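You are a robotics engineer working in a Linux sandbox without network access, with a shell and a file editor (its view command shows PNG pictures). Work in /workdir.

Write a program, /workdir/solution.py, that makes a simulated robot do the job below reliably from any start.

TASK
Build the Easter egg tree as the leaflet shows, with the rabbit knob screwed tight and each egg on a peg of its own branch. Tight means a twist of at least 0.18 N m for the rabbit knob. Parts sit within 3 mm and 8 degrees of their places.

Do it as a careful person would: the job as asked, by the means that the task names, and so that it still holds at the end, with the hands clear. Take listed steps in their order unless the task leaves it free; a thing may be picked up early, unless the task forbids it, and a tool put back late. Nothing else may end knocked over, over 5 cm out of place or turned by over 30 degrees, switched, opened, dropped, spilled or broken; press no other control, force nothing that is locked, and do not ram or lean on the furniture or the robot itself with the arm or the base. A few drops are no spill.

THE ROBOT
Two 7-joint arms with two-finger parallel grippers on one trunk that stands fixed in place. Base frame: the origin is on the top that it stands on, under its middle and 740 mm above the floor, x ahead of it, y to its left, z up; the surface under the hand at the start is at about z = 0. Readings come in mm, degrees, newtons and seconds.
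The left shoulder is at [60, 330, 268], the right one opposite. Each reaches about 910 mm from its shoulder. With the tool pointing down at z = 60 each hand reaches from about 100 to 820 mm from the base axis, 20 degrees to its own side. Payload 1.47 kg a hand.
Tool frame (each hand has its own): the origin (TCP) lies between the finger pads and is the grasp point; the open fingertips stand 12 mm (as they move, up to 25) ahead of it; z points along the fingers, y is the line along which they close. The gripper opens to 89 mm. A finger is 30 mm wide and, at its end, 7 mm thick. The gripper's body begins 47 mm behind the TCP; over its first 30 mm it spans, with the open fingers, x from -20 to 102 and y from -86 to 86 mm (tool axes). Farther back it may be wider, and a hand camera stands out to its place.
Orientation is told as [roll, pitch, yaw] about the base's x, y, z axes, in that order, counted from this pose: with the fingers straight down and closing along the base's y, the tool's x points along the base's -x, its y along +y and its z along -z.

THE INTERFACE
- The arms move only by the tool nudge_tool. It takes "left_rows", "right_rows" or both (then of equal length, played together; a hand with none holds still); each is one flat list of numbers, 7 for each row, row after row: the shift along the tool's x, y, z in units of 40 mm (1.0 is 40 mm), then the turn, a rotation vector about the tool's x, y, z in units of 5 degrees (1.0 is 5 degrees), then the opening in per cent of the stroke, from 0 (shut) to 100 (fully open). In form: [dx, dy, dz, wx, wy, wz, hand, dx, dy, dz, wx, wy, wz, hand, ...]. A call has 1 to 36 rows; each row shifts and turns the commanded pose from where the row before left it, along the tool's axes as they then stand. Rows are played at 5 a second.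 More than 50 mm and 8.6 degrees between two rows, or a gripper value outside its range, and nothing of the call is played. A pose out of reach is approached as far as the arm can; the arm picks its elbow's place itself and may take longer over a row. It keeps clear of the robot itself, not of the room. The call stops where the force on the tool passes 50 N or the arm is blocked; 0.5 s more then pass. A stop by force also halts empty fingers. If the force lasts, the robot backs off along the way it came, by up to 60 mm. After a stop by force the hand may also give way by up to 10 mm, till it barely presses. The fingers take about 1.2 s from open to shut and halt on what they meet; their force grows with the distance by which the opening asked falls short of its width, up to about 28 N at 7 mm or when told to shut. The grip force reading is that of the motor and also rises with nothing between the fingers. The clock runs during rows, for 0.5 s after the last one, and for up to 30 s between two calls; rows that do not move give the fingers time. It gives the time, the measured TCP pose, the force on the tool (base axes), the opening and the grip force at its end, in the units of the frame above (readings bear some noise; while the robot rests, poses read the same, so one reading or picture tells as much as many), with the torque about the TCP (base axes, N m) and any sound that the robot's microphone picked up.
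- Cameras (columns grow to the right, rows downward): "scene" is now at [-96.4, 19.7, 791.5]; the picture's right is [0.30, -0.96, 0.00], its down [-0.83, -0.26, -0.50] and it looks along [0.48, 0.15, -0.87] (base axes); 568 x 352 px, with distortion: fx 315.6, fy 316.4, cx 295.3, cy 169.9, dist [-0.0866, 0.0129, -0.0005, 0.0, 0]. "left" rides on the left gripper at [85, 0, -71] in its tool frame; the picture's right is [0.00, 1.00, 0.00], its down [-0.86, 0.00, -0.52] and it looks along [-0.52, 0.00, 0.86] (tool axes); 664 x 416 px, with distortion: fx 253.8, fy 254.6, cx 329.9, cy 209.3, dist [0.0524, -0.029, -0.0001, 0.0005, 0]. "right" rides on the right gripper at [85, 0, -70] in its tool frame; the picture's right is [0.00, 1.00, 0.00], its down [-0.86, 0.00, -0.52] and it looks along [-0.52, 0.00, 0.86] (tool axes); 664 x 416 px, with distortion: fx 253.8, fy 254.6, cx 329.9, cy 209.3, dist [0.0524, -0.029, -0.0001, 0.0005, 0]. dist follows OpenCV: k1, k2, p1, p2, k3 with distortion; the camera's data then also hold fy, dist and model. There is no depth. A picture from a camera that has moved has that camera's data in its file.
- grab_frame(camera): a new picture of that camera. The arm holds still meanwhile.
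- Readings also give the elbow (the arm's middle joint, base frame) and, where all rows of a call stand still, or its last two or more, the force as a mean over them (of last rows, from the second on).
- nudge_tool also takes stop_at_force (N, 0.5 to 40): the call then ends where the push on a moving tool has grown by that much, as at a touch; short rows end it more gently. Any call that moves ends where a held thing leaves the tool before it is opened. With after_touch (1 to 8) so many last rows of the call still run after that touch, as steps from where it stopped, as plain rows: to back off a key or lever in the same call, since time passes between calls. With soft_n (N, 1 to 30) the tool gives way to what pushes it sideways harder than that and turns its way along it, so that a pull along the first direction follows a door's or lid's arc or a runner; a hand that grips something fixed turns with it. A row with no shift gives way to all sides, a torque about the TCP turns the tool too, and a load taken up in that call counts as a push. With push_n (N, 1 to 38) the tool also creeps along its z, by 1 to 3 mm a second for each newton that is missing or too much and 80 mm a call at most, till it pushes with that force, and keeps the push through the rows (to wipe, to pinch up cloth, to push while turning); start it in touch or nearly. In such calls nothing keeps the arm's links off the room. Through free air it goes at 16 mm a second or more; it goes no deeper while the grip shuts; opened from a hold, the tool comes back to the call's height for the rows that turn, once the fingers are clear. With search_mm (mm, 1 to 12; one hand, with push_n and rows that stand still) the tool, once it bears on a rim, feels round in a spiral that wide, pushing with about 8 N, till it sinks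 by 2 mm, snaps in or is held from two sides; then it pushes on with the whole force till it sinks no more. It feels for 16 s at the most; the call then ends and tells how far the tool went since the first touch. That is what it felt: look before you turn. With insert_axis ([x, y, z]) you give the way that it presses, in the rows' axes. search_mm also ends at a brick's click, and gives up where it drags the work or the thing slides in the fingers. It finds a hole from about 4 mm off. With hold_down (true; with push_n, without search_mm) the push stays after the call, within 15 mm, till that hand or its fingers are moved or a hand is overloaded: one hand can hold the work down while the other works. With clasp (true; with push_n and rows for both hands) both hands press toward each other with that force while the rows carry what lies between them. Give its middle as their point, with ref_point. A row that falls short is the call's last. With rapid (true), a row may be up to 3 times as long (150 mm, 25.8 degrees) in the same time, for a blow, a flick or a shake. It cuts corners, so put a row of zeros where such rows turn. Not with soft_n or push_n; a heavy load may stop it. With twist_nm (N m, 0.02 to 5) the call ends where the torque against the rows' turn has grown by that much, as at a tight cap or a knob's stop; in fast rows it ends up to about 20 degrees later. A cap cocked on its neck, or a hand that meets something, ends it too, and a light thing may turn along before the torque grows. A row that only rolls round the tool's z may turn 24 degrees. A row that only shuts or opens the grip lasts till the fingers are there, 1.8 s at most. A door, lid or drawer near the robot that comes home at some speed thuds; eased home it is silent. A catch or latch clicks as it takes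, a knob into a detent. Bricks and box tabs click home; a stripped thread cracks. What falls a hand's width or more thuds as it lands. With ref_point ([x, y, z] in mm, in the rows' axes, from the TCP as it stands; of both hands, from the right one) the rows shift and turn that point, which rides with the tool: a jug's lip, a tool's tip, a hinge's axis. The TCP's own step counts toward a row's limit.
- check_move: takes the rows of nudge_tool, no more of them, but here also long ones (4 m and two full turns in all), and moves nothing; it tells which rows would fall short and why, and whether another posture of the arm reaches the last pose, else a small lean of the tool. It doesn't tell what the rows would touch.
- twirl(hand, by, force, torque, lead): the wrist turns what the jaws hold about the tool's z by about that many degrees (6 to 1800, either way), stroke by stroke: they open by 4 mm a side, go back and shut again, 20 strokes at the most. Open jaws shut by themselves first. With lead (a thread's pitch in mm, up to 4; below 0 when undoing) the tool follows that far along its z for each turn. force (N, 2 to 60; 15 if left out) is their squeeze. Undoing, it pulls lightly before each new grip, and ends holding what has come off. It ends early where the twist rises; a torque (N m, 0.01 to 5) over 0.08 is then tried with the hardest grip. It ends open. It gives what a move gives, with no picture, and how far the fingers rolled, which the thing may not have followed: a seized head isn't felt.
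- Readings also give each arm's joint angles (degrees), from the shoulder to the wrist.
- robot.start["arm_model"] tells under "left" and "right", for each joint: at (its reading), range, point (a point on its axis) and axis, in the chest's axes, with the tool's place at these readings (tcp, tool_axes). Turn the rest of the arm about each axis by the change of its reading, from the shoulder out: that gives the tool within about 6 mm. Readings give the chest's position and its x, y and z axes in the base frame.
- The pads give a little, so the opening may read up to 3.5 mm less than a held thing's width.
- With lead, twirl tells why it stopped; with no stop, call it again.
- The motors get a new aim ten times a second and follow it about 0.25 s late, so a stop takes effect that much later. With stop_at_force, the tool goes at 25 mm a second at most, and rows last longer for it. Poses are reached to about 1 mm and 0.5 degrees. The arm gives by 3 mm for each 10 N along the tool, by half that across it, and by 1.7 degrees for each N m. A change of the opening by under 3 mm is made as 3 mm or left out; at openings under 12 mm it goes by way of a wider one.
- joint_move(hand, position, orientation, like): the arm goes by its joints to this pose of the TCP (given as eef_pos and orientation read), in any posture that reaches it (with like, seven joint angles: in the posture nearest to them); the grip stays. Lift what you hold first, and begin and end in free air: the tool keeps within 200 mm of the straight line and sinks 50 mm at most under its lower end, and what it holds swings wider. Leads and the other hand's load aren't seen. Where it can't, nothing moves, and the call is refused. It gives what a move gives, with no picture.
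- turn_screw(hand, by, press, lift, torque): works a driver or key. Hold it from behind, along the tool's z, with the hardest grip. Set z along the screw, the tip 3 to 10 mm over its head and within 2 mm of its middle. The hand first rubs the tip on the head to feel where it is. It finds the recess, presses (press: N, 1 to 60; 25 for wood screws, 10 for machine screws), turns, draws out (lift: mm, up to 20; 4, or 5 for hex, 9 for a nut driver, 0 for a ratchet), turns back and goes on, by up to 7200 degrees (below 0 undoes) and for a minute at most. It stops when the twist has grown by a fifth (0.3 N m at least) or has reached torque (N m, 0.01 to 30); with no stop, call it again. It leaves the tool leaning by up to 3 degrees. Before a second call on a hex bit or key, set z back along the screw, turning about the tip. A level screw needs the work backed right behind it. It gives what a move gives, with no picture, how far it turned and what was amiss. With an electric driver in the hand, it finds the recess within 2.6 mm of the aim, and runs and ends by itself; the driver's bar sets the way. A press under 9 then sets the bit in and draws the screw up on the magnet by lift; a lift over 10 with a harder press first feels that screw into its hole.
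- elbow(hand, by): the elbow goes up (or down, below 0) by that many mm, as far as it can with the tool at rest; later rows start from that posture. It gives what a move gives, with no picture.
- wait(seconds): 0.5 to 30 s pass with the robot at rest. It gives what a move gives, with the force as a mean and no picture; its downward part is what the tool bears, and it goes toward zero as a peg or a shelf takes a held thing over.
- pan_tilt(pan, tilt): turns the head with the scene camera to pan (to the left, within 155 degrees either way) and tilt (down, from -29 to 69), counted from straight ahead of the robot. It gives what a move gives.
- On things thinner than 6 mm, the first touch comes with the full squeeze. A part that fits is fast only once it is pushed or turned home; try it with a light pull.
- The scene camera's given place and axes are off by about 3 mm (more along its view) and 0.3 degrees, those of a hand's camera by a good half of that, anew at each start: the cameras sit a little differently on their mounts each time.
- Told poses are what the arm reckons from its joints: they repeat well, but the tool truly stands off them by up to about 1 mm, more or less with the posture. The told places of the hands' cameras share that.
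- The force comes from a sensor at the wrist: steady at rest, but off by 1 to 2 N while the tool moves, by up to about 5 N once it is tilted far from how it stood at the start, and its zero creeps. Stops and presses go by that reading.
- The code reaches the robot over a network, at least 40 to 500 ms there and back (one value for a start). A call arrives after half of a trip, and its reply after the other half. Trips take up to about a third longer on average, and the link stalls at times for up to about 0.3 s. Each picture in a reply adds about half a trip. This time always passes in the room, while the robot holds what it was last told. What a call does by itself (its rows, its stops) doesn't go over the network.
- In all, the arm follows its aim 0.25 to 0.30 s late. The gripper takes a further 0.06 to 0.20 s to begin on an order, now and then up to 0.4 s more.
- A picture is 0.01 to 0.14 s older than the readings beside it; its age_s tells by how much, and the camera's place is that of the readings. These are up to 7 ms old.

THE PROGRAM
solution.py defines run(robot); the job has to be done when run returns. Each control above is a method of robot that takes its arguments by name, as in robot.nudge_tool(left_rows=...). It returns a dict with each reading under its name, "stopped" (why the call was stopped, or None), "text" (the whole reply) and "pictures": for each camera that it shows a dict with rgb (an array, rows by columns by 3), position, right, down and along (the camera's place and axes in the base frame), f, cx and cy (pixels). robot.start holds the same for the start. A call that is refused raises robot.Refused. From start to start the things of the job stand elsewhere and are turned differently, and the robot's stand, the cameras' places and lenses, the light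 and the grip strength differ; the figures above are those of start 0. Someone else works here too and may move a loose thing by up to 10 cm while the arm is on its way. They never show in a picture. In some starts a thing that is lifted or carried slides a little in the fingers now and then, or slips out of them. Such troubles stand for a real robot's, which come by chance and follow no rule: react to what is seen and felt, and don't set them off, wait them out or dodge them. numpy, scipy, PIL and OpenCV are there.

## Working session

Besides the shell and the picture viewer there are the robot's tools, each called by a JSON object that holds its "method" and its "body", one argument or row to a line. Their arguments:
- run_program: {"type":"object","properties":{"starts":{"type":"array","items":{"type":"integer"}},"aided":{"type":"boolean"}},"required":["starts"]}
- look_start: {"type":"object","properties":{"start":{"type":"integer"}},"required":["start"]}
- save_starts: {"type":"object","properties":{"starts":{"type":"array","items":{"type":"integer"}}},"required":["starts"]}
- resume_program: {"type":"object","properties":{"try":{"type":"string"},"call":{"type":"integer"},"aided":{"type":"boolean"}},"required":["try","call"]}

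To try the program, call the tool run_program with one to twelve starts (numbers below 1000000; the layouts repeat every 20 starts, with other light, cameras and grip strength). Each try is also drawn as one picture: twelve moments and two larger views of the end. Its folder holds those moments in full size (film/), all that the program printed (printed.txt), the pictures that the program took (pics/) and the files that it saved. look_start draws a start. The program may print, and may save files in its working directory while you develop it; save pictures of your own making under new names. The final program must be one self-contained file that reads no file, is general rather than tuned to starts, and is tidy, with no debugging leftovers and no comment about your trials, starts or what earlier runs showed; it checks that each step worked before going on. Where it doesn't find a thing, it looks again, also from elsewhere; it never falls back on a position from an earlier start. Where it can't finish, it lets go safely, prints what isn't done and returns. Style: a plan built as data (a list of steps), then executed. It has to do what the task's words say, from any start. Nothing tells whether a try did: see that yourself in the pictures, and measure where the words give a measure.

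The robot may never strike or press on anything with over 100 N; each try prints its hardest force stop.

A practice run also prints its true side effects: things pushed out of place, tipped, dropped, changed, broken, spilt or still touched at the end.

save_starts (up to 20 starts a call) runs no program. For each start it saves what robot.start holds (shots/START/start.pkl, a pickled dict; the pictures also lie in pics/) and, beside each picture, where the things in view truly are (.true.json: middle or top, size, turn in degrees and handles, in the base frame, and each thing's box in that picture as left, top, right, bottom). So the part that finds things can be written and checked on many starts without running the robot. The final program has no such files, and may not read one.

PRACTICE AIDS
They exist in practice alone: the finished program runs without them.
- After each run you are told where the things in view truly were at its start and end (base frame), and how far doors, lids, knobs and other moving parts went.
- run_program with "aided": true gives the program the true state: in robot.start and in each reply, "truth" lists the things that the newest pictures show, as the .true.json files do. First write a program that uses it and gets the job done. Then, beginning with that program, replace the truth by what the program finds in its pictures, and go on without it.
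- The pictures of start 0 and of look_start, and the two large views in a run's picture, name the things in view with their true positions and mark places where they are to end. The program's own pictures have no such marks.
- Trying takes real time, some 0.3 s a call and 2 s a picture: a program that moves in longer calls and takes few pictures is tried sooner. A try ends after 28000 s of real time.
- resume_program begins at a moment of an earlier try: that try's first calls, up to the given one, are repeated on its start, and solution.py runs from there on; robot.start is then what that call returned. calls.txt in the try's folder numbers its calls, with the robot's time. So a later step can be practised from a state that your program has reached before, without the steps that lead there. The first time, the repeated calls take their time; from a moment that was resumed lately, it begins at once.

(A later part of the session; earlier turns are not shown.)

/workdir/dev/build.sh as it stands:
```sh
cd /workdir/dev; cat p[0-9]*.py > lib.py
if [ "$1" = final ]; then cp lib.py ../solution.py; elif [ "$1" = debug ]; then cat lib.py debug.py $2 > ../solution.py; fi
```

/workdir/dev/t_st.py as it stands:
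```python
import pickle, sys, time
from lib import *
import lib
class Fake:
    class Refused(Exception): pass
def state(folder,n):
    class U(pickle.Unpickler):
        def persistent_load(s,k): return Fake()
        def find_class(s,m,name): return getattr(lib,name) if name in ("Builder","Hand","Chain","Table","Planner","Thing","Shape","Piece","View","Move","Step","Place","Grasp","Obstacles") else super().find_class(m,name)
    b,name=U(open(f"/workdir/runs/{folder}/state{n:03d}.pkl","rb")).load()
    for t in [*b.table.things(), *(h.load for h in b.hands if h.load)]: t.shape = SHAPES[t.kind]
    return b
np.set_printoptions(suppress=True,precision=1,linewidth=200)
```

```bash
cd /workdir/dev; cat p91_job.py; cat drop3.py; ls ../runs | tail -40
```

```text
# ---------------------------------------------------------------- the job

# A step that is not `needed` only prepares: it is left out if it does not succeed, and repeated after a setback.
Step = namedtuple("Step", "action place needed", defaults=(None, True))

PLAN = [
    Step("survey"),
    Step("site_foot", needed=False),
    Step("make_room", needed=False),
    Step("put_on", Place("longest branch", 40)),
    Step("put_on", Place("bead", 54)),
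    Step("put_on", Place("long branch", 88, turn=90)),
    Step("put_on", Place("bead", 102)),
    Step("put_on", Place("short branch", 136)),
    Step("put_on", Place("bead", 150)),
    Step("put_on", Place("shortest branch", 184, turn=90)),
    Step("screw_on", Place("rabbit knob", BRANCH_THICKNESS, on="shortest branch")),
    *(Step("put_on", Place(colour + " egg", BRANCH_THICKNESS, on=branch, end=end))
      for colour, branch in zip(EGG_COLOURS, BRANCH_LENGTHS) for end in (1, -1)),
    Step("inspect"),
]

MOST_SETBACKS, MOST_SHIFTS, MOST_CATCHES = 8, 6, 12
# For each family of parts: the force at which it counts as stopped, and how high above its place it may then be.
SEATINGS = {"branch": (6, 4.0), "bead": (6, 4.0), "egg": (3, 4.0), "knob": (3, 7.0)}
CHAMFERS, LONG_LEVER = 5.0, 50.0
# A part that is held on the tool's axis is aimed a little away from the hand's camera.
AIM_TRIM = (-0.5, 0, 0)
# The knob is wound on till it is snug, and then tightened under a push that keeps the foot from turning along.
SNUG, TIGHT, STEADYING_PUSH = 0.07, 0.27, 7
STROKE, MOST_STROKES, THREAD_LENGTH = 140, 22, 4 * 360


Catch = namedtuple("Catch", "offset depth push")


def likeliest_offset(catches):
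    """Where a hole most likely slips over its tip, judging by where it has caught, how deep, and with what push.

    Both are chamfered: the better the aim, the deeper the part gets, and it is pushed toward the right place.
    """
    spots = np.array(list(itertools.product(np.linspace(-4, 4, 33), np.linspace(-4, 4, 33), [0])))
    offsets, depths, pushes = map(np.array, zip(*catches))
    ways = spots[:, None] - offsets
    distances = np.linalg.norm(ways, axis=-1)
    misses = depths - np.maximum(CHAMFERS - distances, 0)
    misses -= misses.sum(1, keepdims=True) / (len(catches) + 0.5)
    odds = 2 * (unit(ways) * np.tanh(pushes)).sum(-1) - 2 * np.exp(-2 * distances ** 2) - np.log1p(2 * misses ** 2)
    return spots[np.argmax(odds.sum(1) - np.linalg.norm(spots, axis=1) / 2)]


def describe(step):
    return " ".join([step.action.replace("_", " "), *([step.place.kind] if step.place else [])])


class Builder(Workplace):
    """Carries out a plan; each action is the method of that name."""

    def __init__(self, robot, plan):
        super().__init__(robot)
        self.plan, self.done = plan, set()
        self.surveys = self.wound = 0

    def open_places(self):
        return [step.place for step in self.plan if step.place and step.place not in self.table.built]

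    def missing(self):
        """Whether a part that is still needed has not been found."""
        needed = Counter(place.kind for place in self.open_places())
        return bool(needed - Counter(thing.kind for thing in self.table.loose)) or self.table.foot is None

    def in_place(self, place, view):
        """How well a view shows a part at its place, as a Sighting."""
        part = self.table.built.get(place) or Thing(place.kind, self.table.target(place))
        boxes = self.table.boxes(but=part)
        found = best_fit(fit(view, shifted(part.pose, height * Z), part.shape, (0.8, 0.8, 3, 0.5, 0.5, 2), boxes)
                         for height in (0, 3, 6)) or Fit(part.pose, 0.0, 0)
        return Sighting(Thing(part.kind, found.pose), found.support, *colour_match(view, found.pose, part.shape, boxes))

    def confirm(self, place, view):
        """Takes a part off the list of built ones if a view shows its place empty."""
        seen = self.in_place(place, view)
        if seen.share > 0.4 and seen.colour < 0.2 and (place.end or not seen.support):
            del self.table.built[place]
            self.done = {done for done in self.done if done.place != place}
            raise Trouble(f"the {place.kind} is not at its place")

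    def find_seat(self, hand, place):
        """Measures the held part and its place from one picture; gives the tool's pose with the part seated."""
        view = self.look(hand)
        self.measure_place(place, view)
        if not self.measure_load(hand, view):
            raise Trouble(f"the {place.kind} cannot be made out between the fingers")
        seat = hand.holding_at(self.table.target(place))
        if abs(hand.load.pose[0, 3]) < 10:
            seat = shifted(seat, apply(spun(facing_of(seat)), AIM_TRIM))
        boxes = hand_boxes(hand.load.shape.width + FINGER_ROOM)
        if self.planner.obstacles(hand).gaps(straight(seat, tip_height(place) * Z), boxes).min() < -1:
            raise Trouble(f"the {place.kind} has slid too far between the fingers")
        return seat

    def slide_down(self, hand, seat, mouth, force):
        """Lowers the part, slowly at the mouth of its hole; gives the height at which it stops and the push on it."""
        legs = [(mouth + 2, 3), (max(mouth - 7, 4), 0.8), (4, 5), (-0.5, 1.1)]
        free, height = hand.force, hand.tool[2, 3] - seat[2, 3]
        hand.feel([(shifted(seat, h * Z), stride) for h, stride in legs if h < height], force)
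        return hand.tool[2, 3] - seat[2, 3], (hand.force - free) * (1, 1, 0)

    def bring_home(self, place):
        """Fetches a part, lowers it onto its post or peg and lets go; gives the hand and where it held the part.

        A part that catches on the tip is tried a little aside; one that binds farther down gives way to the push.
        A branch that is held far from its hole tilts each time, so it is pressed less and measured anew sooner.
        """
        tip, mouth = tip_height(place), mouth_height(place)
        hand, seat = self.fetch(place.kind, self.table.target(place), tip + HOVER), None
        force, seated = SEATINGS[hand.load.shape.family]
        force, patience = (3, 2) if abs(hand.load.pose[0, 3]) > LONG_LEVER else (force, 6)
        for _ in range(MOST_CATCHES // patience):
            before, seat = seat, self.find_seat(hand, place)
            if before is None or flat_distance(before, seat) > 3:
                aside, catches = np.zeros(3), []
            hand.go(shifted(seat, aside + (tip + HOVER - 4) * Z), stride=8)
            hand.feel([(shifted(seat, aside + (tip + 5) * Z), 4)] * 2, 4)
            for _ in range(patience):
                height, push = self.slide_down(hand, shifted(seat, aside), mouth, force)
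                if height < seated:
                    self.table.add(place)
                    return hand, hand.let_go().pose
                offset = (hand.tool - seat)[:3, 3] * (1, 1, 0)
                if mouth - height > CHAMFERS + 2:
                    aside = offset + unit(push) * min(1.2, np.linalg.norm(push))
                else:
                    catches.append(Catch(offset, mouth - height, push))
                    aside = likeliest_offset(catches)
                hand.go(shifted(hand.aim, 3 * Z), shifted(seat, aside + (height + 4) * Z), stride=3)
            hand.go(shifted(seat, (tip + HOVER) * Z), stride=15)
        raise Trouble(f"the {place.kind} does not go down to its place")

    def leave(self, hand, place):
        """Draws the open hand up and checks that the part stays."""
        hand.shift((tip_height(place) + HOVER + 15) * Z)
        self.confirm(place, self.look(hand))

    def return_to(self, place):
        """Lowers a hand round a part that stands on the tree; gives the hand and the part's pose."""
        part = self.table.built[place]
        move = self.planner.best_move(part, fitting_grasps(part.kind), [part.pose], HOVER)
        if move is None:
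            raise Trouble(f"no hand can reach the {part.kind}")
        self.approach(move)
        view = self.look(move.hand)
        self.measure_place(place, view)
        part.pose = self.table.target(place)
        self.confirm(place, view)
        offset = part.pose[:3, 3] - (move.pick @ inverse(move.grasp))[:3, 3]
        self.close_in(move, part, shifted(move.pick, offset + 3 * Z))
        return move.hand, part.pose

    def wind(self, hand, axis, height):
        """Turns the knob stroke by stroke, with the wrist in the middle of its range; tells whether it became tight."""
        ready = hand.chain.from_polar(*hand.chain.polar(axis)[:2], height, STROKE / 2, 0)
        for _ in range(MOST_STROKES):
            hand.go(ready)
            self.wound += STROKE
            if hand.twirl(STROKE, SNUG):
                hand.go(ready)
                if hand.twist(STROKE, TIGHT, STEADYING_PUSH):
                    return True
        return False

    # ---- the actions

    def survey(self, _=None):
        """Looks from one place after another until all parts are found."""
        if self.table is None:
            self.find_table()
        self.table.observe(self.overview())
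        views, self.surveys = self.viewpoints((0, 12, -12)[self.surveys % 3]), self.surveys + 1
        while self.missing() and (view := next(views, None)):
            self.table.observe(view)
        if self.missing():
            self.table.ghosts.clear()
        if self.table.foot is None:
            raise Trouble("the foot is not in sight")

    def site_foot(self, _):
        move = None if self.table.built else self.planner.foot_move()
        if move:
            self.shift_foot(move)

    def make_room(self, _):
        for _ in range(MOST_SHIFTS):
            move = next(filter(None, map(self.planner.shift_move, self.planner.in_the_way(self.open_places()))), None)
            if move is None:
                return
            self.shift(move)

    def put_on(self, place):
        if place not in self.table.built:
            site = self.table.foot.pose
            hand, _ = self.bring_home(place)
            self.leave(hand, place)
            if flat_distance(site, self.table.foot.pose) > 15:
                raise Trouble("the foot has been moved")

    def screw_on(self, place):
        if place in self.table.built:
            hand, axis = self.return_to(place)
        else:
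            (hand, axis), self.wound = self.bring_home(place), 0
        tight = self.wind(hand, axis, (self.table.target(place) @ fitting_grasps(place.kind)[0].pose)[2, 3] + 3)
        self.leave(hand, place)
        if not tight or self.wound < THREAD_LENGTH:
            raise Trouble(f"the {place.kind} does not go tight on its seat")

    def inspect(self, _):
        view = self.overview()
        for place in [place for place in self.table.built if place.end]:
            self.confirm(place, view)

    # ---- getting through the plan

    def recover(self, step):
        """Gets the hand free and empty after a setback, and looks at everything anew."""
        if self.move:
            hand, place = self.move.hand, step.place
            self.withdraw(hand)
            view = self.look(hand)
            if place and place not in self.table.built and not hand.load:
                seen = self.in_place(place, view)
                if seen.share > 0.4 and seen.support > 0.6 and seen.contrast > 0.4:
                    self.table.add(place)
            self.table.observe(view)
            if hand.load:
                self.set_aside(hand)
            self.planner.failed.append(self.move)
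            self.move = None
        self.survey()
        self.done = {done for done in self.done if done.needed}

    def carry_out(self):
        """Takes the steps in their order, each again after a setback; gives those that are not done."""
        setbacks, upset = Counter(), False
        while (to_do := [step for step in self.plan if step not in self.done]) and setbacks[to_do[0]] <= MOST_SETBACKS:
            step = to_do[0]
            try:
                if upset:
                    self.recover(step)
                else:
                    if step.needed or setbacks[step] < MOST_SETBACKS / 2:
                        getattr(self, step.action)(step.place)
                        print("Done:", describe(step))
                    self.done.add(step)
                    self.move = None
                upset = False
            except Trouble as trouble:
                print(f"Setback in step '{describe(step)}': {trouble}")
                setbacks[step] += 1
                upset = True
        return to_do

    def stand_back(self):
        """Sets down what is still held, straight down if there is no better way, and takes the hands away."""
        for hand, action in itertools.product(self.by_height() if self.table else (), ("set_aside", "lower", "park")):
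            try:
                if action == "park" or hand.load:
                    self.withdraw(hand)
                    getattr(self, action)(hand)
            except Trouble as trouble:
                print("While standing back:", trouble)


def run(robot):
    builder = Builder(robot, PLAN)
    not_done = builder.carry_out()
    if not_done:
        builder.stand_back()
        print("Not done:", "; ".join(describe(step) for step in not_done))

# ================= drop tests (development only)
DROPS = {"longest branch": 1, "long branch": 1, "short branch": 1}
del PLAN[8:]
_fetch = Workplace.fetch
def _fetch2(b, kind, target, rise):
    h = _fetch(b, kind, target, rise)
    if not DROPS.pop(kind, None): return h
    rng = np.random.default_rng(int(abs(b.table.leaflet[1]) + 100 * abs(h.mount[0, 3])) + len(DROPS))
    goals = []
    for o in b.table.loose:
        if o.shape.family == "branch":
            goals += [shifted(o.pose @ pose((rng.uniform(-50, 50), 0, 0)) @ spun(s + rng.uniform(-20, 20)) @ pose((rng.uniform(-100, 100), 0, 0)), rng.uniform(45, 75) * Z) @ inverse(h.load.pose) for s in (90, -90, 40, -40, 140, -140)]
    for k in rng.permutation(len(goals)):
        g = goals[k]
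        if b.planner.obstacles(h).gaps([g], h.boxes()).min() > 10 and b.planner.way(h, g):
            b.drive(h, g); h.set_grip(70); h.set_grip(0); print("DROPPED", kind, (h.tool @ h.load.pose)[:3, 3].round()); h.check_load()
    return h
Workplace.fetch = _fetch2
031_start71
032_start10
032_start2
032_start24
032_start25
032_start26
033_start72
033_start73
033_start74
033_start75
033_start76
033_start77
033_start78
033_start79
033_start80
033_start81
033_start82
033_start83
034_start84
034_start85
034_start86
034_start87
034_start88
034_start89
034_start90
034_start91
034_start92
034_start93
034_start94
034_start95
035_start0
035_start1
035_start2
035_start24
035_start25
035_start26
035_start27
035_start28
035_start29
035_start3
```

```bash
cd /workdir/dev; sh build.sh; grep -n "picture" ../runs/035_start24/log.txt | sed -n 15,40p | cut -c1-200; timeout 120 python3 pv.py 035_start24 91 99 100
```

```text
209:  #91 picture left
216:  #95 picture scene
227:  #99 picture left
231:  #100 picture left
237:  #104 picture scene
250:  #108 picture right
262:  #114 picture right
281:  #122 picture right
293:  #127 picture right
305:  #133 picture right
320:  #140 picture right
332:  #145 picture right
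355:  #155 picture right
381:  #165 picture scene
394:  #169 picture right
406:  #175 picture right
420:  #181 picture right
91 left [ 16.1 -17.1]
99 left [ 16.1 -17.1]
100 left [ 16.1 -17.1]
```

View /workdir/pics/z.png

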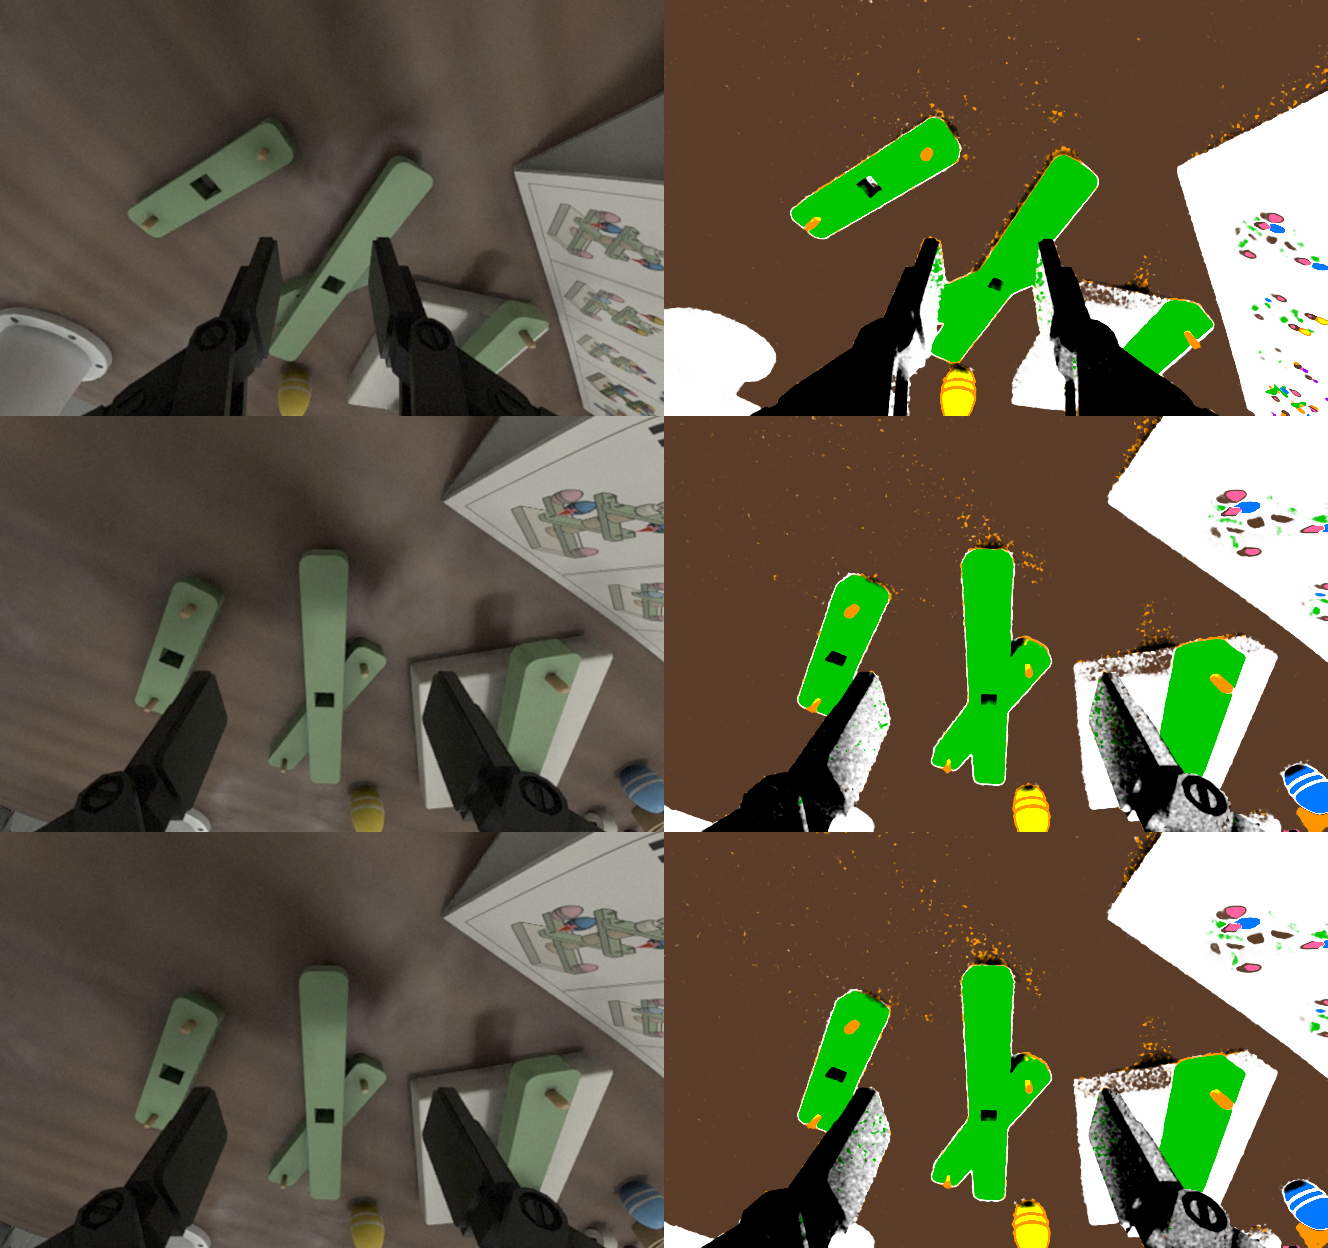

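```bash
cd /workdir/dev; cat p8_plan.py
```

```text
# ---------------------------------------------------------------- choosing grasps and ways

# A hand comes straight down to a grasp, or `slanting` along its fingers. It waits at the shift `lift` from its pick,
# and at the height `rise` above its place.
Grasp = namedtuple("Grasp", "pose cost slanting", defaults=(False,))
Approach = namedtuple("Approach", "cost tool roll lift")
Move = namedtuple("Move", "cost hand thing grasp pick lift place rise aside gate posture", defaults=(None, None))

SAFE_HEIGHT = 360.0
SET_DOWN_RISE, HOVER = 60.0, 22.0
ROOMY, CRAMPED = 24.0, 7.0
HANDY = (290.0, 540.0)
SWIVELS = (0, 40, -40)
PARKINGS = (60, 135, 100)
SIDE_STEPS = [np.zeros(3),
              *(apply(spun(direction), (far, 0, far / 3)) for far in (30, 80) for direction in range(0, 360, 45))]
TREE_ROOM, SITE_ROOM = 200.0, 80.0
# Where the hand is while it sets an egg on one of the outermost pegs, in the foot's frame.
OVER_PEGS = np.array([(115, 0, 136), (-115, 0, 136), (0, 94, 184), (0, -94, 184)])


def grasp(shape, height, bite, lean=0.0, offset=0.0, cost=0.0):
    """A grasp in the part's frame, with the fingertips `bite` past a point at that height and offset."""
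    return Grasp(tool_pose((offset, 0, height), 0, lean) @ pose((0, 0, bite - fingertip(shape.width))), cost)


def fitting_grasps(kind):
    """The grasps by which a part can be put on the tree, the best first."""
    shape = SHAPES[kind]
    if shape.family == "branch":
        offsets = [x for x in (0, 20, 42, 58, 76, 88) if x < BRANCH_LENGTHS[kind] / 2 - 18]
        return [grasp(shape, 7, 4.5, offset=x, cost=x / 30) for x in offsets]
    if shape.family == "bead":
        return [grasp(shape, 18, 9), grasp(shape, 21, 8, 41, cost=2)]
    if shape.family == "egg":
        return [grasp(shape, 20, 8, lean, cost=abs(lean) / 8) for lean in (0, 10, -12, 20, -25, 30, 38, -38)]
    return [grasp(shape, 13, 8)]


def handling_grasps(thing, stand_up):
    """The grasps by which a part can be moved on the table, or stood up if it lies on its side."""
    shape = thing.shape
    if shape.family == "branch":
        offsets = [x for x in (0, 25, -25, 50, -50, 80, -80) if abs(x) < BRANCH_LENGTHS[thing.kind] / 2 - 18]
        return [grasp(shape, 7 + abs(lean) / 6, 4.5 - abs(lean) / 15, lean, x, abs(x) / 30 + abs(lean) / 8)
                for x in offsets for lean in (0, -25, 25, -40, 40)]
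    if thing.upright:
        return [grasp(shape, max(shape.middle, 17), 6, lean, cost=abs(lean) / 10)
                for lean in (0, -15, 15, -30, 30, 42, -45, -58)]
    if stand_up:
        return [grasp(shape, max(shape.middle, 18), 3, lean, cost=cost)
                for lean, cost in ((-55, 0), (-60, 0.5), (35, 1), (-65, 1.5), (30, 2))]
    offsets = (0,) if shape.family == "egg" else (0, 12, -9)
    return [grasp(shape, shape.middle + along, 6, lean, cost=abs(abs(lean) - 90) / 10 + abs(along) / 4)
            for lean in (90, -90, 70, -70, 110, -110, 45, -135) for along in offsets]


def straddles(branch):
    """The grasps that put the open fingers to both sides of a toppled branch."""
    direction, tips = heading(branch.pose[:3, 0]), pose((0, 0, 1 - fingertip(branch.shape.width + FINGER_ROOM)))
    return [Grasp(inverse(branch.pose) @ tool_pose(apply(branch.pose, (x, 0, 7)), direction + spin, lean) @ tips,
                  abs(x) / 30 + abs(lean) / 8)
            for x in (0, 25, -25, 50, -50, 70, -70) if abs(x) < peg_reach(branch.kind) - 22
            for spin in (0, 180) for lean in (0, 30, -30)]


def sweep(branch):
    """The shifts by which straddling fingers tip a toppled branch back; they rise, lest it slide."""
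    forward = -unit(branch.pose[:3, 2] * (1, 1, 0))
    return [far * forward + up * Z for far, up in ((8, 0), (30, 12), (44, 12))]


def crowding(gaps):
    """The cost of the gaps between the hand's boxes and other things."""
    return np.inf if gaps.min() < 2 else float((np.maximum(14 - gaps, 0) ** 2).sum() / 60)


def straight(T, shift, stride=14):
    return [shifted(T, share * shift) for share in np.linspace(0, 1, 2 + int(np.linalg.norm(shift) / stride))]


def column(T, step):
    """Poses that lead a step aside from T, and then straight up above everything."""
    return [shifted(T, step / 2), *straight(shifted(T, step), max(SAFE_HEIGHT - 30 - T[2, 3], 0) * Z, 22)]


def lift_off(thing, tool, slanting):
    """The shift from a grasp to where the hand waits, with the fingertips well over the part."""
    top = (thing.balls[:, 2] + thing.balls[:, 3]).max()
    height = max(top, 36) + 36 - apply(tool, (0, 0, fingertip(thing.shape.width)))[2]
    return height * (tool[:3, 2] / tool[2, 2] if slanting else Z)


def varied(moves):
    """The moves in their order, leaving out those whose pick or place has come up twice already."""
    uses = Counter()
    for move in moves:
        ends = [id(move.pick), id(move.place)]
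        if max(uses[end] for end in ends) < 2:
            uses.update(ends)
            yield move


def blind_spots(tool, middle, lift, boxes):
    """How many of two spots are hidden from a waiting hand's camera: one at a part's place, one between the fingers."""
    eye = apply(tool, CAMERA_PLACE) + lift
    toward = unit((eye - middle) * (1, 1, 0))
    return crosses(middle - 6 * Z + np.array([12 * toward, 20 * toward + lift]), eye, boxes).sum()


@functools.cache
def parking(chain, aside):
    """The pose and the posture in which an arm waits, turned outward by that angle."""
    park = chain.from_polar(430, aside * np.sign(chain.shoulder[1]), SAFE_HEIGHT + 30, 0, 0)
    return park, chain.plain([park])[0][0]


class Planner:
    """Finds out which hand can take a part where, and by which way.

    The idle arm waits turned `aside`; `failed` moves count against their like.
    """

    def __init__(self, table, hands):
        self.table, self.hands = table, hands
        self.aside, self.failed = PARKINGS[0], []

    def obstacles(self, hand=None, but=None):
        """All that is in the way of a hand; with no hand given, only what stands still."""
        balls = [thing.balls for thing in self.table.things(but)] + [h.chain.column_balls() for h in self.hands]
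        if hand:
            other = next(h for h in self.hands if h is not hand)
            park, posture = parking(other.chain, self.aside)
            balls += [other.chain.resting_balls(posture), moved_balls(park, HAND_BALLS)]
        return Obstacles(balls, [*self.table.fixtures, *MAST_BOXES, box((-200, -45, 390), (-10, 45, 850))])

    def parts(self):
        """The obstacles that the robot does not keep clear of by itself."""
        return Obstacles([thing.balls for thing in self.table.things()], self.table.fixtures)

    def doubt(self, hand, tool):
        return sum(3 for move in self.failed for T in (move.pick, move.place) if move.hand is hand
                   and np.linalg.norm(T[:3, 3] - tool[:3, 3]) < 15 and np.linalg.norm(turn_between(T, tool)) < 25)

    def approaches(self, thing, poses, hold, rise=None):
        """For each hand, the ways in which it can come down to a grasp of a part at one of these poses."""
        shape, still, screens = thing.shape, self.obstacles(but=thing), self.table.boxes(but=thing)
        boxes, clear = hand_boxes(shape.width + FINGER_ROOM), []
        for T, spin in itertools.product(poses, shape.spins):
            tool, middle = T @ spun(spin) @ hold.pose, apply(T, (0, 0, shape.middle))
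            if abs(tool[2, 1]) < 0.1 and tool[2, 2] < -0.35 and (tool[2, 2] > -0.93 or not hold.slanting):
                lift = rise * Z if rise else lift_off(thing, tool, hold.slanting)
                cost = crowding(still.gaps(straight(tool, lift), boxes))
                if cost < np.inf:
                    cost += 3 * blind_spots(tool, middle, lift, screens) + np.linalg.norm(middle - thing.middle) / 400
                    clear.append((cost, tool, lift))
        result = {hand: [] for hand in self.hands}
        for hand in self.hands if clear else ():
            ends = [end for _, tool, lift in clear for end in (tool, shifted(tool, lift))]
            strains = self.strain(hand, ends, self.obstacles(hand, thing)).reshape(-1, 2).max(1)
            ways = (Approach(cost + strain + self.doubt(hand, tool), tool, hand.chain.polar(tool)[3], lift)
                    for (cost, tool, lift), strain in zip(clear, strains) if strain < np.inf)
            result[hand] = sorted(ways, key=lambda a: a.cost)
        return result

    @staticmethod
    def strain(hand, tools, obstacles):
        """For each tool pose, the cost of the arm's coming near its stops or near other things."""
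        least = np.full(len(tools), np.inf)
        for swivel in SWIVELS:
            todo = np.flatnonzero(least > 3)
            if todo.size:
                postures, reached = hand.chain.plain(np.array(tools)[todo], swivel)
                slack, gap = hand.chain.slack(postures), obstacles.arm_gap(hand.chain, postures)
                cost = (np.maximum(25 - slack, 0) + np.maximum(25 - gap, 0)) / 8 + np.abs(postures[:, 6]) / 400
                cost[~reached | (slack < 0) | (gap < 0)] = np.inf
                least[todo] = np.minimum(least[todo], cost + abs(swivel) / 30)
        return least

    @staticmethod
    def way_out(T, boxes, obstacles):
        """The pose beside T from which the hand has the most room to go straight up, that room, and if it will do."""
        enough = min(ROOMY, obstacles.gaps([T], boxes).min())
        best, most = T, -np.inf
        for step in SIDE_STEPS:
            room = min(enough, obstacles.gaps(column(T, step), boxes).min())
            if room > most + 2:
                best, most = shifted(T, step), room
                if most > enough - 2:
                    break
        return best, most, most > np.clip(enough - 2, 1, CRAMPED)

    def paths(self, hand, start, goal, boxes, obstacles, choosy=False):
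        """Clear paths between two poses: the lowest, the lowest at a handy distance from the shoulder, a high one."""
        chain = hand.chain
        ends, rooms, will_do = zip(*(self.way_out(T, boxes, obstacles) for T in (start, goal)))
        if choosy and not all(will_do):
            return
        levels = range(int(min(start[2, 3], goal[2, 3])), 420, 45)
        for span, heights in (((0, 1000), levels), (HANDY, levels), (HANDY, [SAFE_HEIGHT])):
            for level in heights:
                over = [chain.from_polar(np.clip(distance, *span), azimuth, max(height, level), roll, lean)
                        for distance, azimuth, height, roll, lean in map(chain.polar, ends)]
                waypoints = [start, ends[0], *over, ends[1], goal]
                if obstacles.gaps(chain.path(waypoints, 18), boxes).min() >= min(rooms) - 4:
                    yield chain.path(waypoints, 36 if min(rooms) > 15 else 24)
                    break

    @staticmethod
    def route(hand, joints, paths, obstacles):
        """The first of the paths that the arm can follow with its links clear, and its last posture; or None."""
        for path in paths:
            postures = hand.chain.follow(joints, path)
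            if postures is not None and obstacles.arm_gap(hand.chain, postures).min() > 0:
                return path, postures[-1]
        return None

    def way(self, hand, goal):
        """A path on which a hand can take its load from where it is to a pose, or None."""
        around = self.obstacles(hand)
        found = self.route(hand, hand.joints, self.paths(hand, hand.aim, goal, hand.boxes(), around), around)
        return found and found[0]

    def gate(self, hand, T):
        """A roomy pose high over T, or more toward the front, from which the hand comes down to it."""
        distance, azimuth, _, roll, _ = hand.chain.polar(T)
        around, boxes = self.obstacles(hand), hand_boxes(FULL_OPENING)
        for share in (1, 0.9, 0.8, 0.7, 0.6):
            gate = hand.chain.from_polar(np.clip(distance, *HANDY), share * azimuth, SAFE_HEIGHT, roll, 0)
            if around.gaps([gate], boxes).min() > 25:
                break
        return gate

    def ways_up(self, hand):
        """Paths that take a hand up, each from where it then is: the planned way, else a step aside and straight up."""
        if path := self.way(hand, self.gate(hand, hand.tool)):
            yield path
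        around, boxes = self.obstacles(hand), hand.boxes()
        for step in sorted(SIDE_STEPS, key=lambda s: -around.gaps(column(hand.aim, s), boxes).min() // 5):
            if not step.any() or self.parts().gaps(column(hand.aim, step), boxes).min() > 2:
                yield hand.chain.path([hand.aim, *column(hand.aim, step)], 22)

    def rehearse(self, move):
        """Goes through a whole move in thought; gives it with the posture to begin in, or None."""
        hand, chain, shape = move.hand, move.hand.chain, move.thing.shape
        around = self.obstacles(hand, move.thing)
        over_pick, over_place = shifted(move.pick, move.lift), shifted(move.place, move.rise * Z)
        loaded = [*hand_boxes(shape.width), *moved_boxes(inverse(move.grasp), shape.boxes)]
        gate = self.gate(hand, over_pick)
        legs = [self.paths(hand, gate, over_pick, hand_boxes(shape.width + FINGER_ROOM), self.obstacles(hand), True),
                [chain.path([over_pick, move.pick, over_pick])],
                self.paths(hand, over_pick, over_place, loaded, around, True),
                [chain.path([over_place, move.place, over_place])]]
        for swivel, *attempt in zip(SWIVELS, *(itertools.tee(leg, len(SWIVELS)) for leg in legs)):
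            (posture,), (reached,) = chain.plain([gate], swivel)
            way = reached and (None, posture)
            for paths in attempt:
                way = way and self.route(hand, way[1], paths, around)
            if way:
                return move._replace(gate=gate, posture=posture)
        return None

    def best_move(self, thing, grasps, targets, rise):
        """The easiest move that takes a part to one of the target poses, coming down on it from `rise` above."""
        best, before = None, self.aside
        spots = np.array([T[:2, 3] for T in (thing.pose, *targets[:1])])
        by_a_shoulder = cdist(spots, [hand.chain.shoulder[:2] for hand in self.hands]).min() < 270
        for self.aside in PARKINGS if by_a_shoulder else PARKINGS[:1]:
            best = self.better_move(best, thing, grasps, targets, rise)
        self.aside = before
        return best

    def better_move(self, best, thing, grasps, targets, rise):
        """A move that is easier than the best so far, or else that one."""
        for hold in sorted(grasps, key=lambda g: g.cost):
            if best and best.cost < hold.cost + np.linalg.norm(best.place[:3, 3] - thing.middle) / 400 + 1.5:
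                break
            picks = self.approaches(thing, [thing.pose], hold)
            places = self.approaches(thing, targets if any(picks.values()) else [], hold, rise)
            for hand in sorted(self.hands, key=lambda h: sum(a.cost for a in picks[h][:1] + places[h][:1])):
                moves = [Move(hold.cost + a.cost + b.cost + abs(a.roll - b.roll) / 200, hand, thing, hold.pose,
                              a.tool, a.lift, b.tool, rise, self.aside) for a in picks[hand] for b in places[hand]]
                moves = sorted((m for m in moves if not best or m.cost < best.cost - 0.3), key=lambda m: m.cost)
                best = next(filter(None, map(self.rehearse, itertools.islice(varied(moves), 8))), best)
        return best

    def free_spots(self, thing):
        """Roomy places on the table, the handiest first."""
        grid = np.array([(x, y, 0.0) for x in range(130, 520, 25) for y in range(-560, 561, 25)])
        around = self.obstacles(but=thing)
        room = np.minimum((cdist(grid[:, :2], around.balls[:, :2]) - around.balls[:, 3]).min(1),
                          np.minimum(box_gaps(grid + 20 * Z, around.boxes).min(0), self.table.inset(grid) - 40))
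        room[np.linalg.norm(grid - self.table.foot.pose[:3, 3], axis=1) < TREE_ROOM] = 0
        reach = np.array([np.linalg.norm(grid[:, :2] - hand.chain.shoulder[:2], axis=1) for hand in self.hands])
        merit = (np.minimum(room, 110) - np.maximum(np.abs(reach - 420) - 150, 0).sum(0) / 5
                 - np.linalg.norm(grid - thing.middle, axis=1) / 25)
        spots = []
        for k in np.argsort(-merit):
            if room[k] > 35 and all(np.linalg.norm(grid[k] - spot) > 70 for spot in spots):
                spots.append(grid[k])
        return spots[:8]

    def resting_poses(self, thing, upright):
        """Poses in which a part could be set down on the table."""
        shape, around = thing.shape, self.obstacles(but=thing)
        if upright:
            turns = range(0, 180, 20) if shape.family == "branch" else (0,)
            poses = [spun(degrees, spot) for spot in self.free_spots(thing) for degrees in turns]
        else:
            poses = [lying(shape, spot, degrees) for spot in self.free_spots(thing) for degrees in range(0, 360, 30)]
        return [T for T in poses if around.gaps([shifted(T, 12 * Z)], shape.boxes).min() > 12]

    def way_down(self, hand):
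        """A tool pose, with a clear way to it, in which the hand's load rests on the table; or None.

        If the load has slid, the fingertips may have to meet the table a little before it does.
        """
        part, roll = Thing(hand.load.kind, hand.tool @ hand.load.pose), hand.chain.polar(hand.tool)[3]
        for spare, upright in itertools.product((0, 12), (True, False) if part.shape.spins is ALL_ROUND else (True,)):
            poses = [shifted(T, spare * Z) for T in self.resting_poses(part, upright)]
            places = self.approaches(part, poses, Grasp(inverse(hand.load.pose), 0), SET_DOWN_RISE)[hand]
            for place in sorted(places, key=lambda a: a.cost + abs(a.roll - roll) / 100)[:10]:
                if self.way(hand, shifted(place.tool, (SET_DOWN_RISE - spare) * Z)):
                    return shifted(place.tool, -spare * Z)
        return None

    def shift_move(self, thing, target=None, rise=None, depth=2):
        """A move on the table that stands a part up if it can; with a target, one after which it can get there."""
        if thing.toppled:
            return self.best_move(thing, straddles(thing), [shifted(thing.pose, sweep(thing)[-1])], SET_DOWN_RISE)
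        for stand_up in (True,) if thing.upright else (True, False)[:depth]:
            poses = [T for T in self.resting_poses(thing, stand_up)
                     if stand_up != thing.upright or flat_distance(T, thing.pose) > 60]
            grasps = [g._replace(cost=g.cost + 4 * slanting, slanting=slanting)
                      for g in handling_grasps(thing, stand_up) for slanting in (False, True)]
            for _ in range(4):
                move = self.best_move(thing, grasps, poses, SET_DOWN_RISE)
                if move is None:
                    break
                if target is None or self.leads_on(move, target, rise):
                    return move
                poses = [T for T in poses if flat_distance(T, move.place @ inverse(move.grasp)) > 5]
        return None

    def leads_on(self, move, target, rise):
        thing, before = move.thing, move.thing.pose
        thing.pose = move.place @ inverse(move.grasp)
        onward = (self.best_move(thing, fitting_grasps(thing.kind), [target], rise) if thing.upright
                  else self.shift_move(thing, target, rise, 1))
        thing.pose = before
        return onward is not None

    def hemmed_in(self, thing, place):
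        """Whether a part lies so near the tree that it cannot be taken from there to its place with ease."""
        if np.linalg.norm((thing.middle - self.table.foot.middle)[:2]) > TREE_ROOM - 20:
            return False
        move = thing.upright and self.best_move(thing, fitting_grasps(thing.kind), [self.table.target(place)],
                                                tip_height(place) + HOVER)
        return not move or move.cost > 9

    def in_the_way(self, places):
        """The loose parts that will be hemmed in by the tree when their turn comes."""
        later = copy.copy(self.table)
        later.built = dict(later.built)
        for k, place in enumerate(places):
            later.loose = [thing for thing in later.loose if any(thing.kind == p.kind for p in places[k:])]
            yield from (thing for thing in later.loose
                        if thing.kind == place.kind and Planner(later, self.hands).hemmed_in(thing, place))
            later.add(place)

    def site_room(self, T):
        """The room for the hand over the outermost pegs, were the foot at this pose."""
        spots, columns = apply(T, OVER_PEGS), np.concatenate([hand.chain.column_balls() for hand in self.hands])
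        return min((cdist(spots, columns[:, :3]) - columns[:, 3]).min(),
                   box_gaps(spots, [*self.table.fixtures, *MAST_BOXES]).min())

    def foot_move(self):
        """A short move that takes the foot away from a cramped site; None if there is no need or no way."""
        foot = self.table.foot
        if self.site_room(foot.pose) > SITE_ROOM:
            return None
        around = self.obstacles(but=foot)
        steps = itertools.product((0, 12, -12, 24, -24), (20, 42), range(0, 360, 30))
        ways = ([shifted(foot.pose @ spun(share * degrees), apply(spun(direction), (share * far, 0, 12)))
                 for share in (0.5, 1)] for degrees, far, direction in steps)
        sites = [shifted(way[-1], -12 * Z) for way in ways if around.gaps(way, foot.shape.boxes).min() > 8]
        site = max([foot.pose, *sites], key=self.site_room)
        return self.best_move(foot, [grasp(foot.shape, POST_TOP - 16, 10)], [site], HOVER)
```

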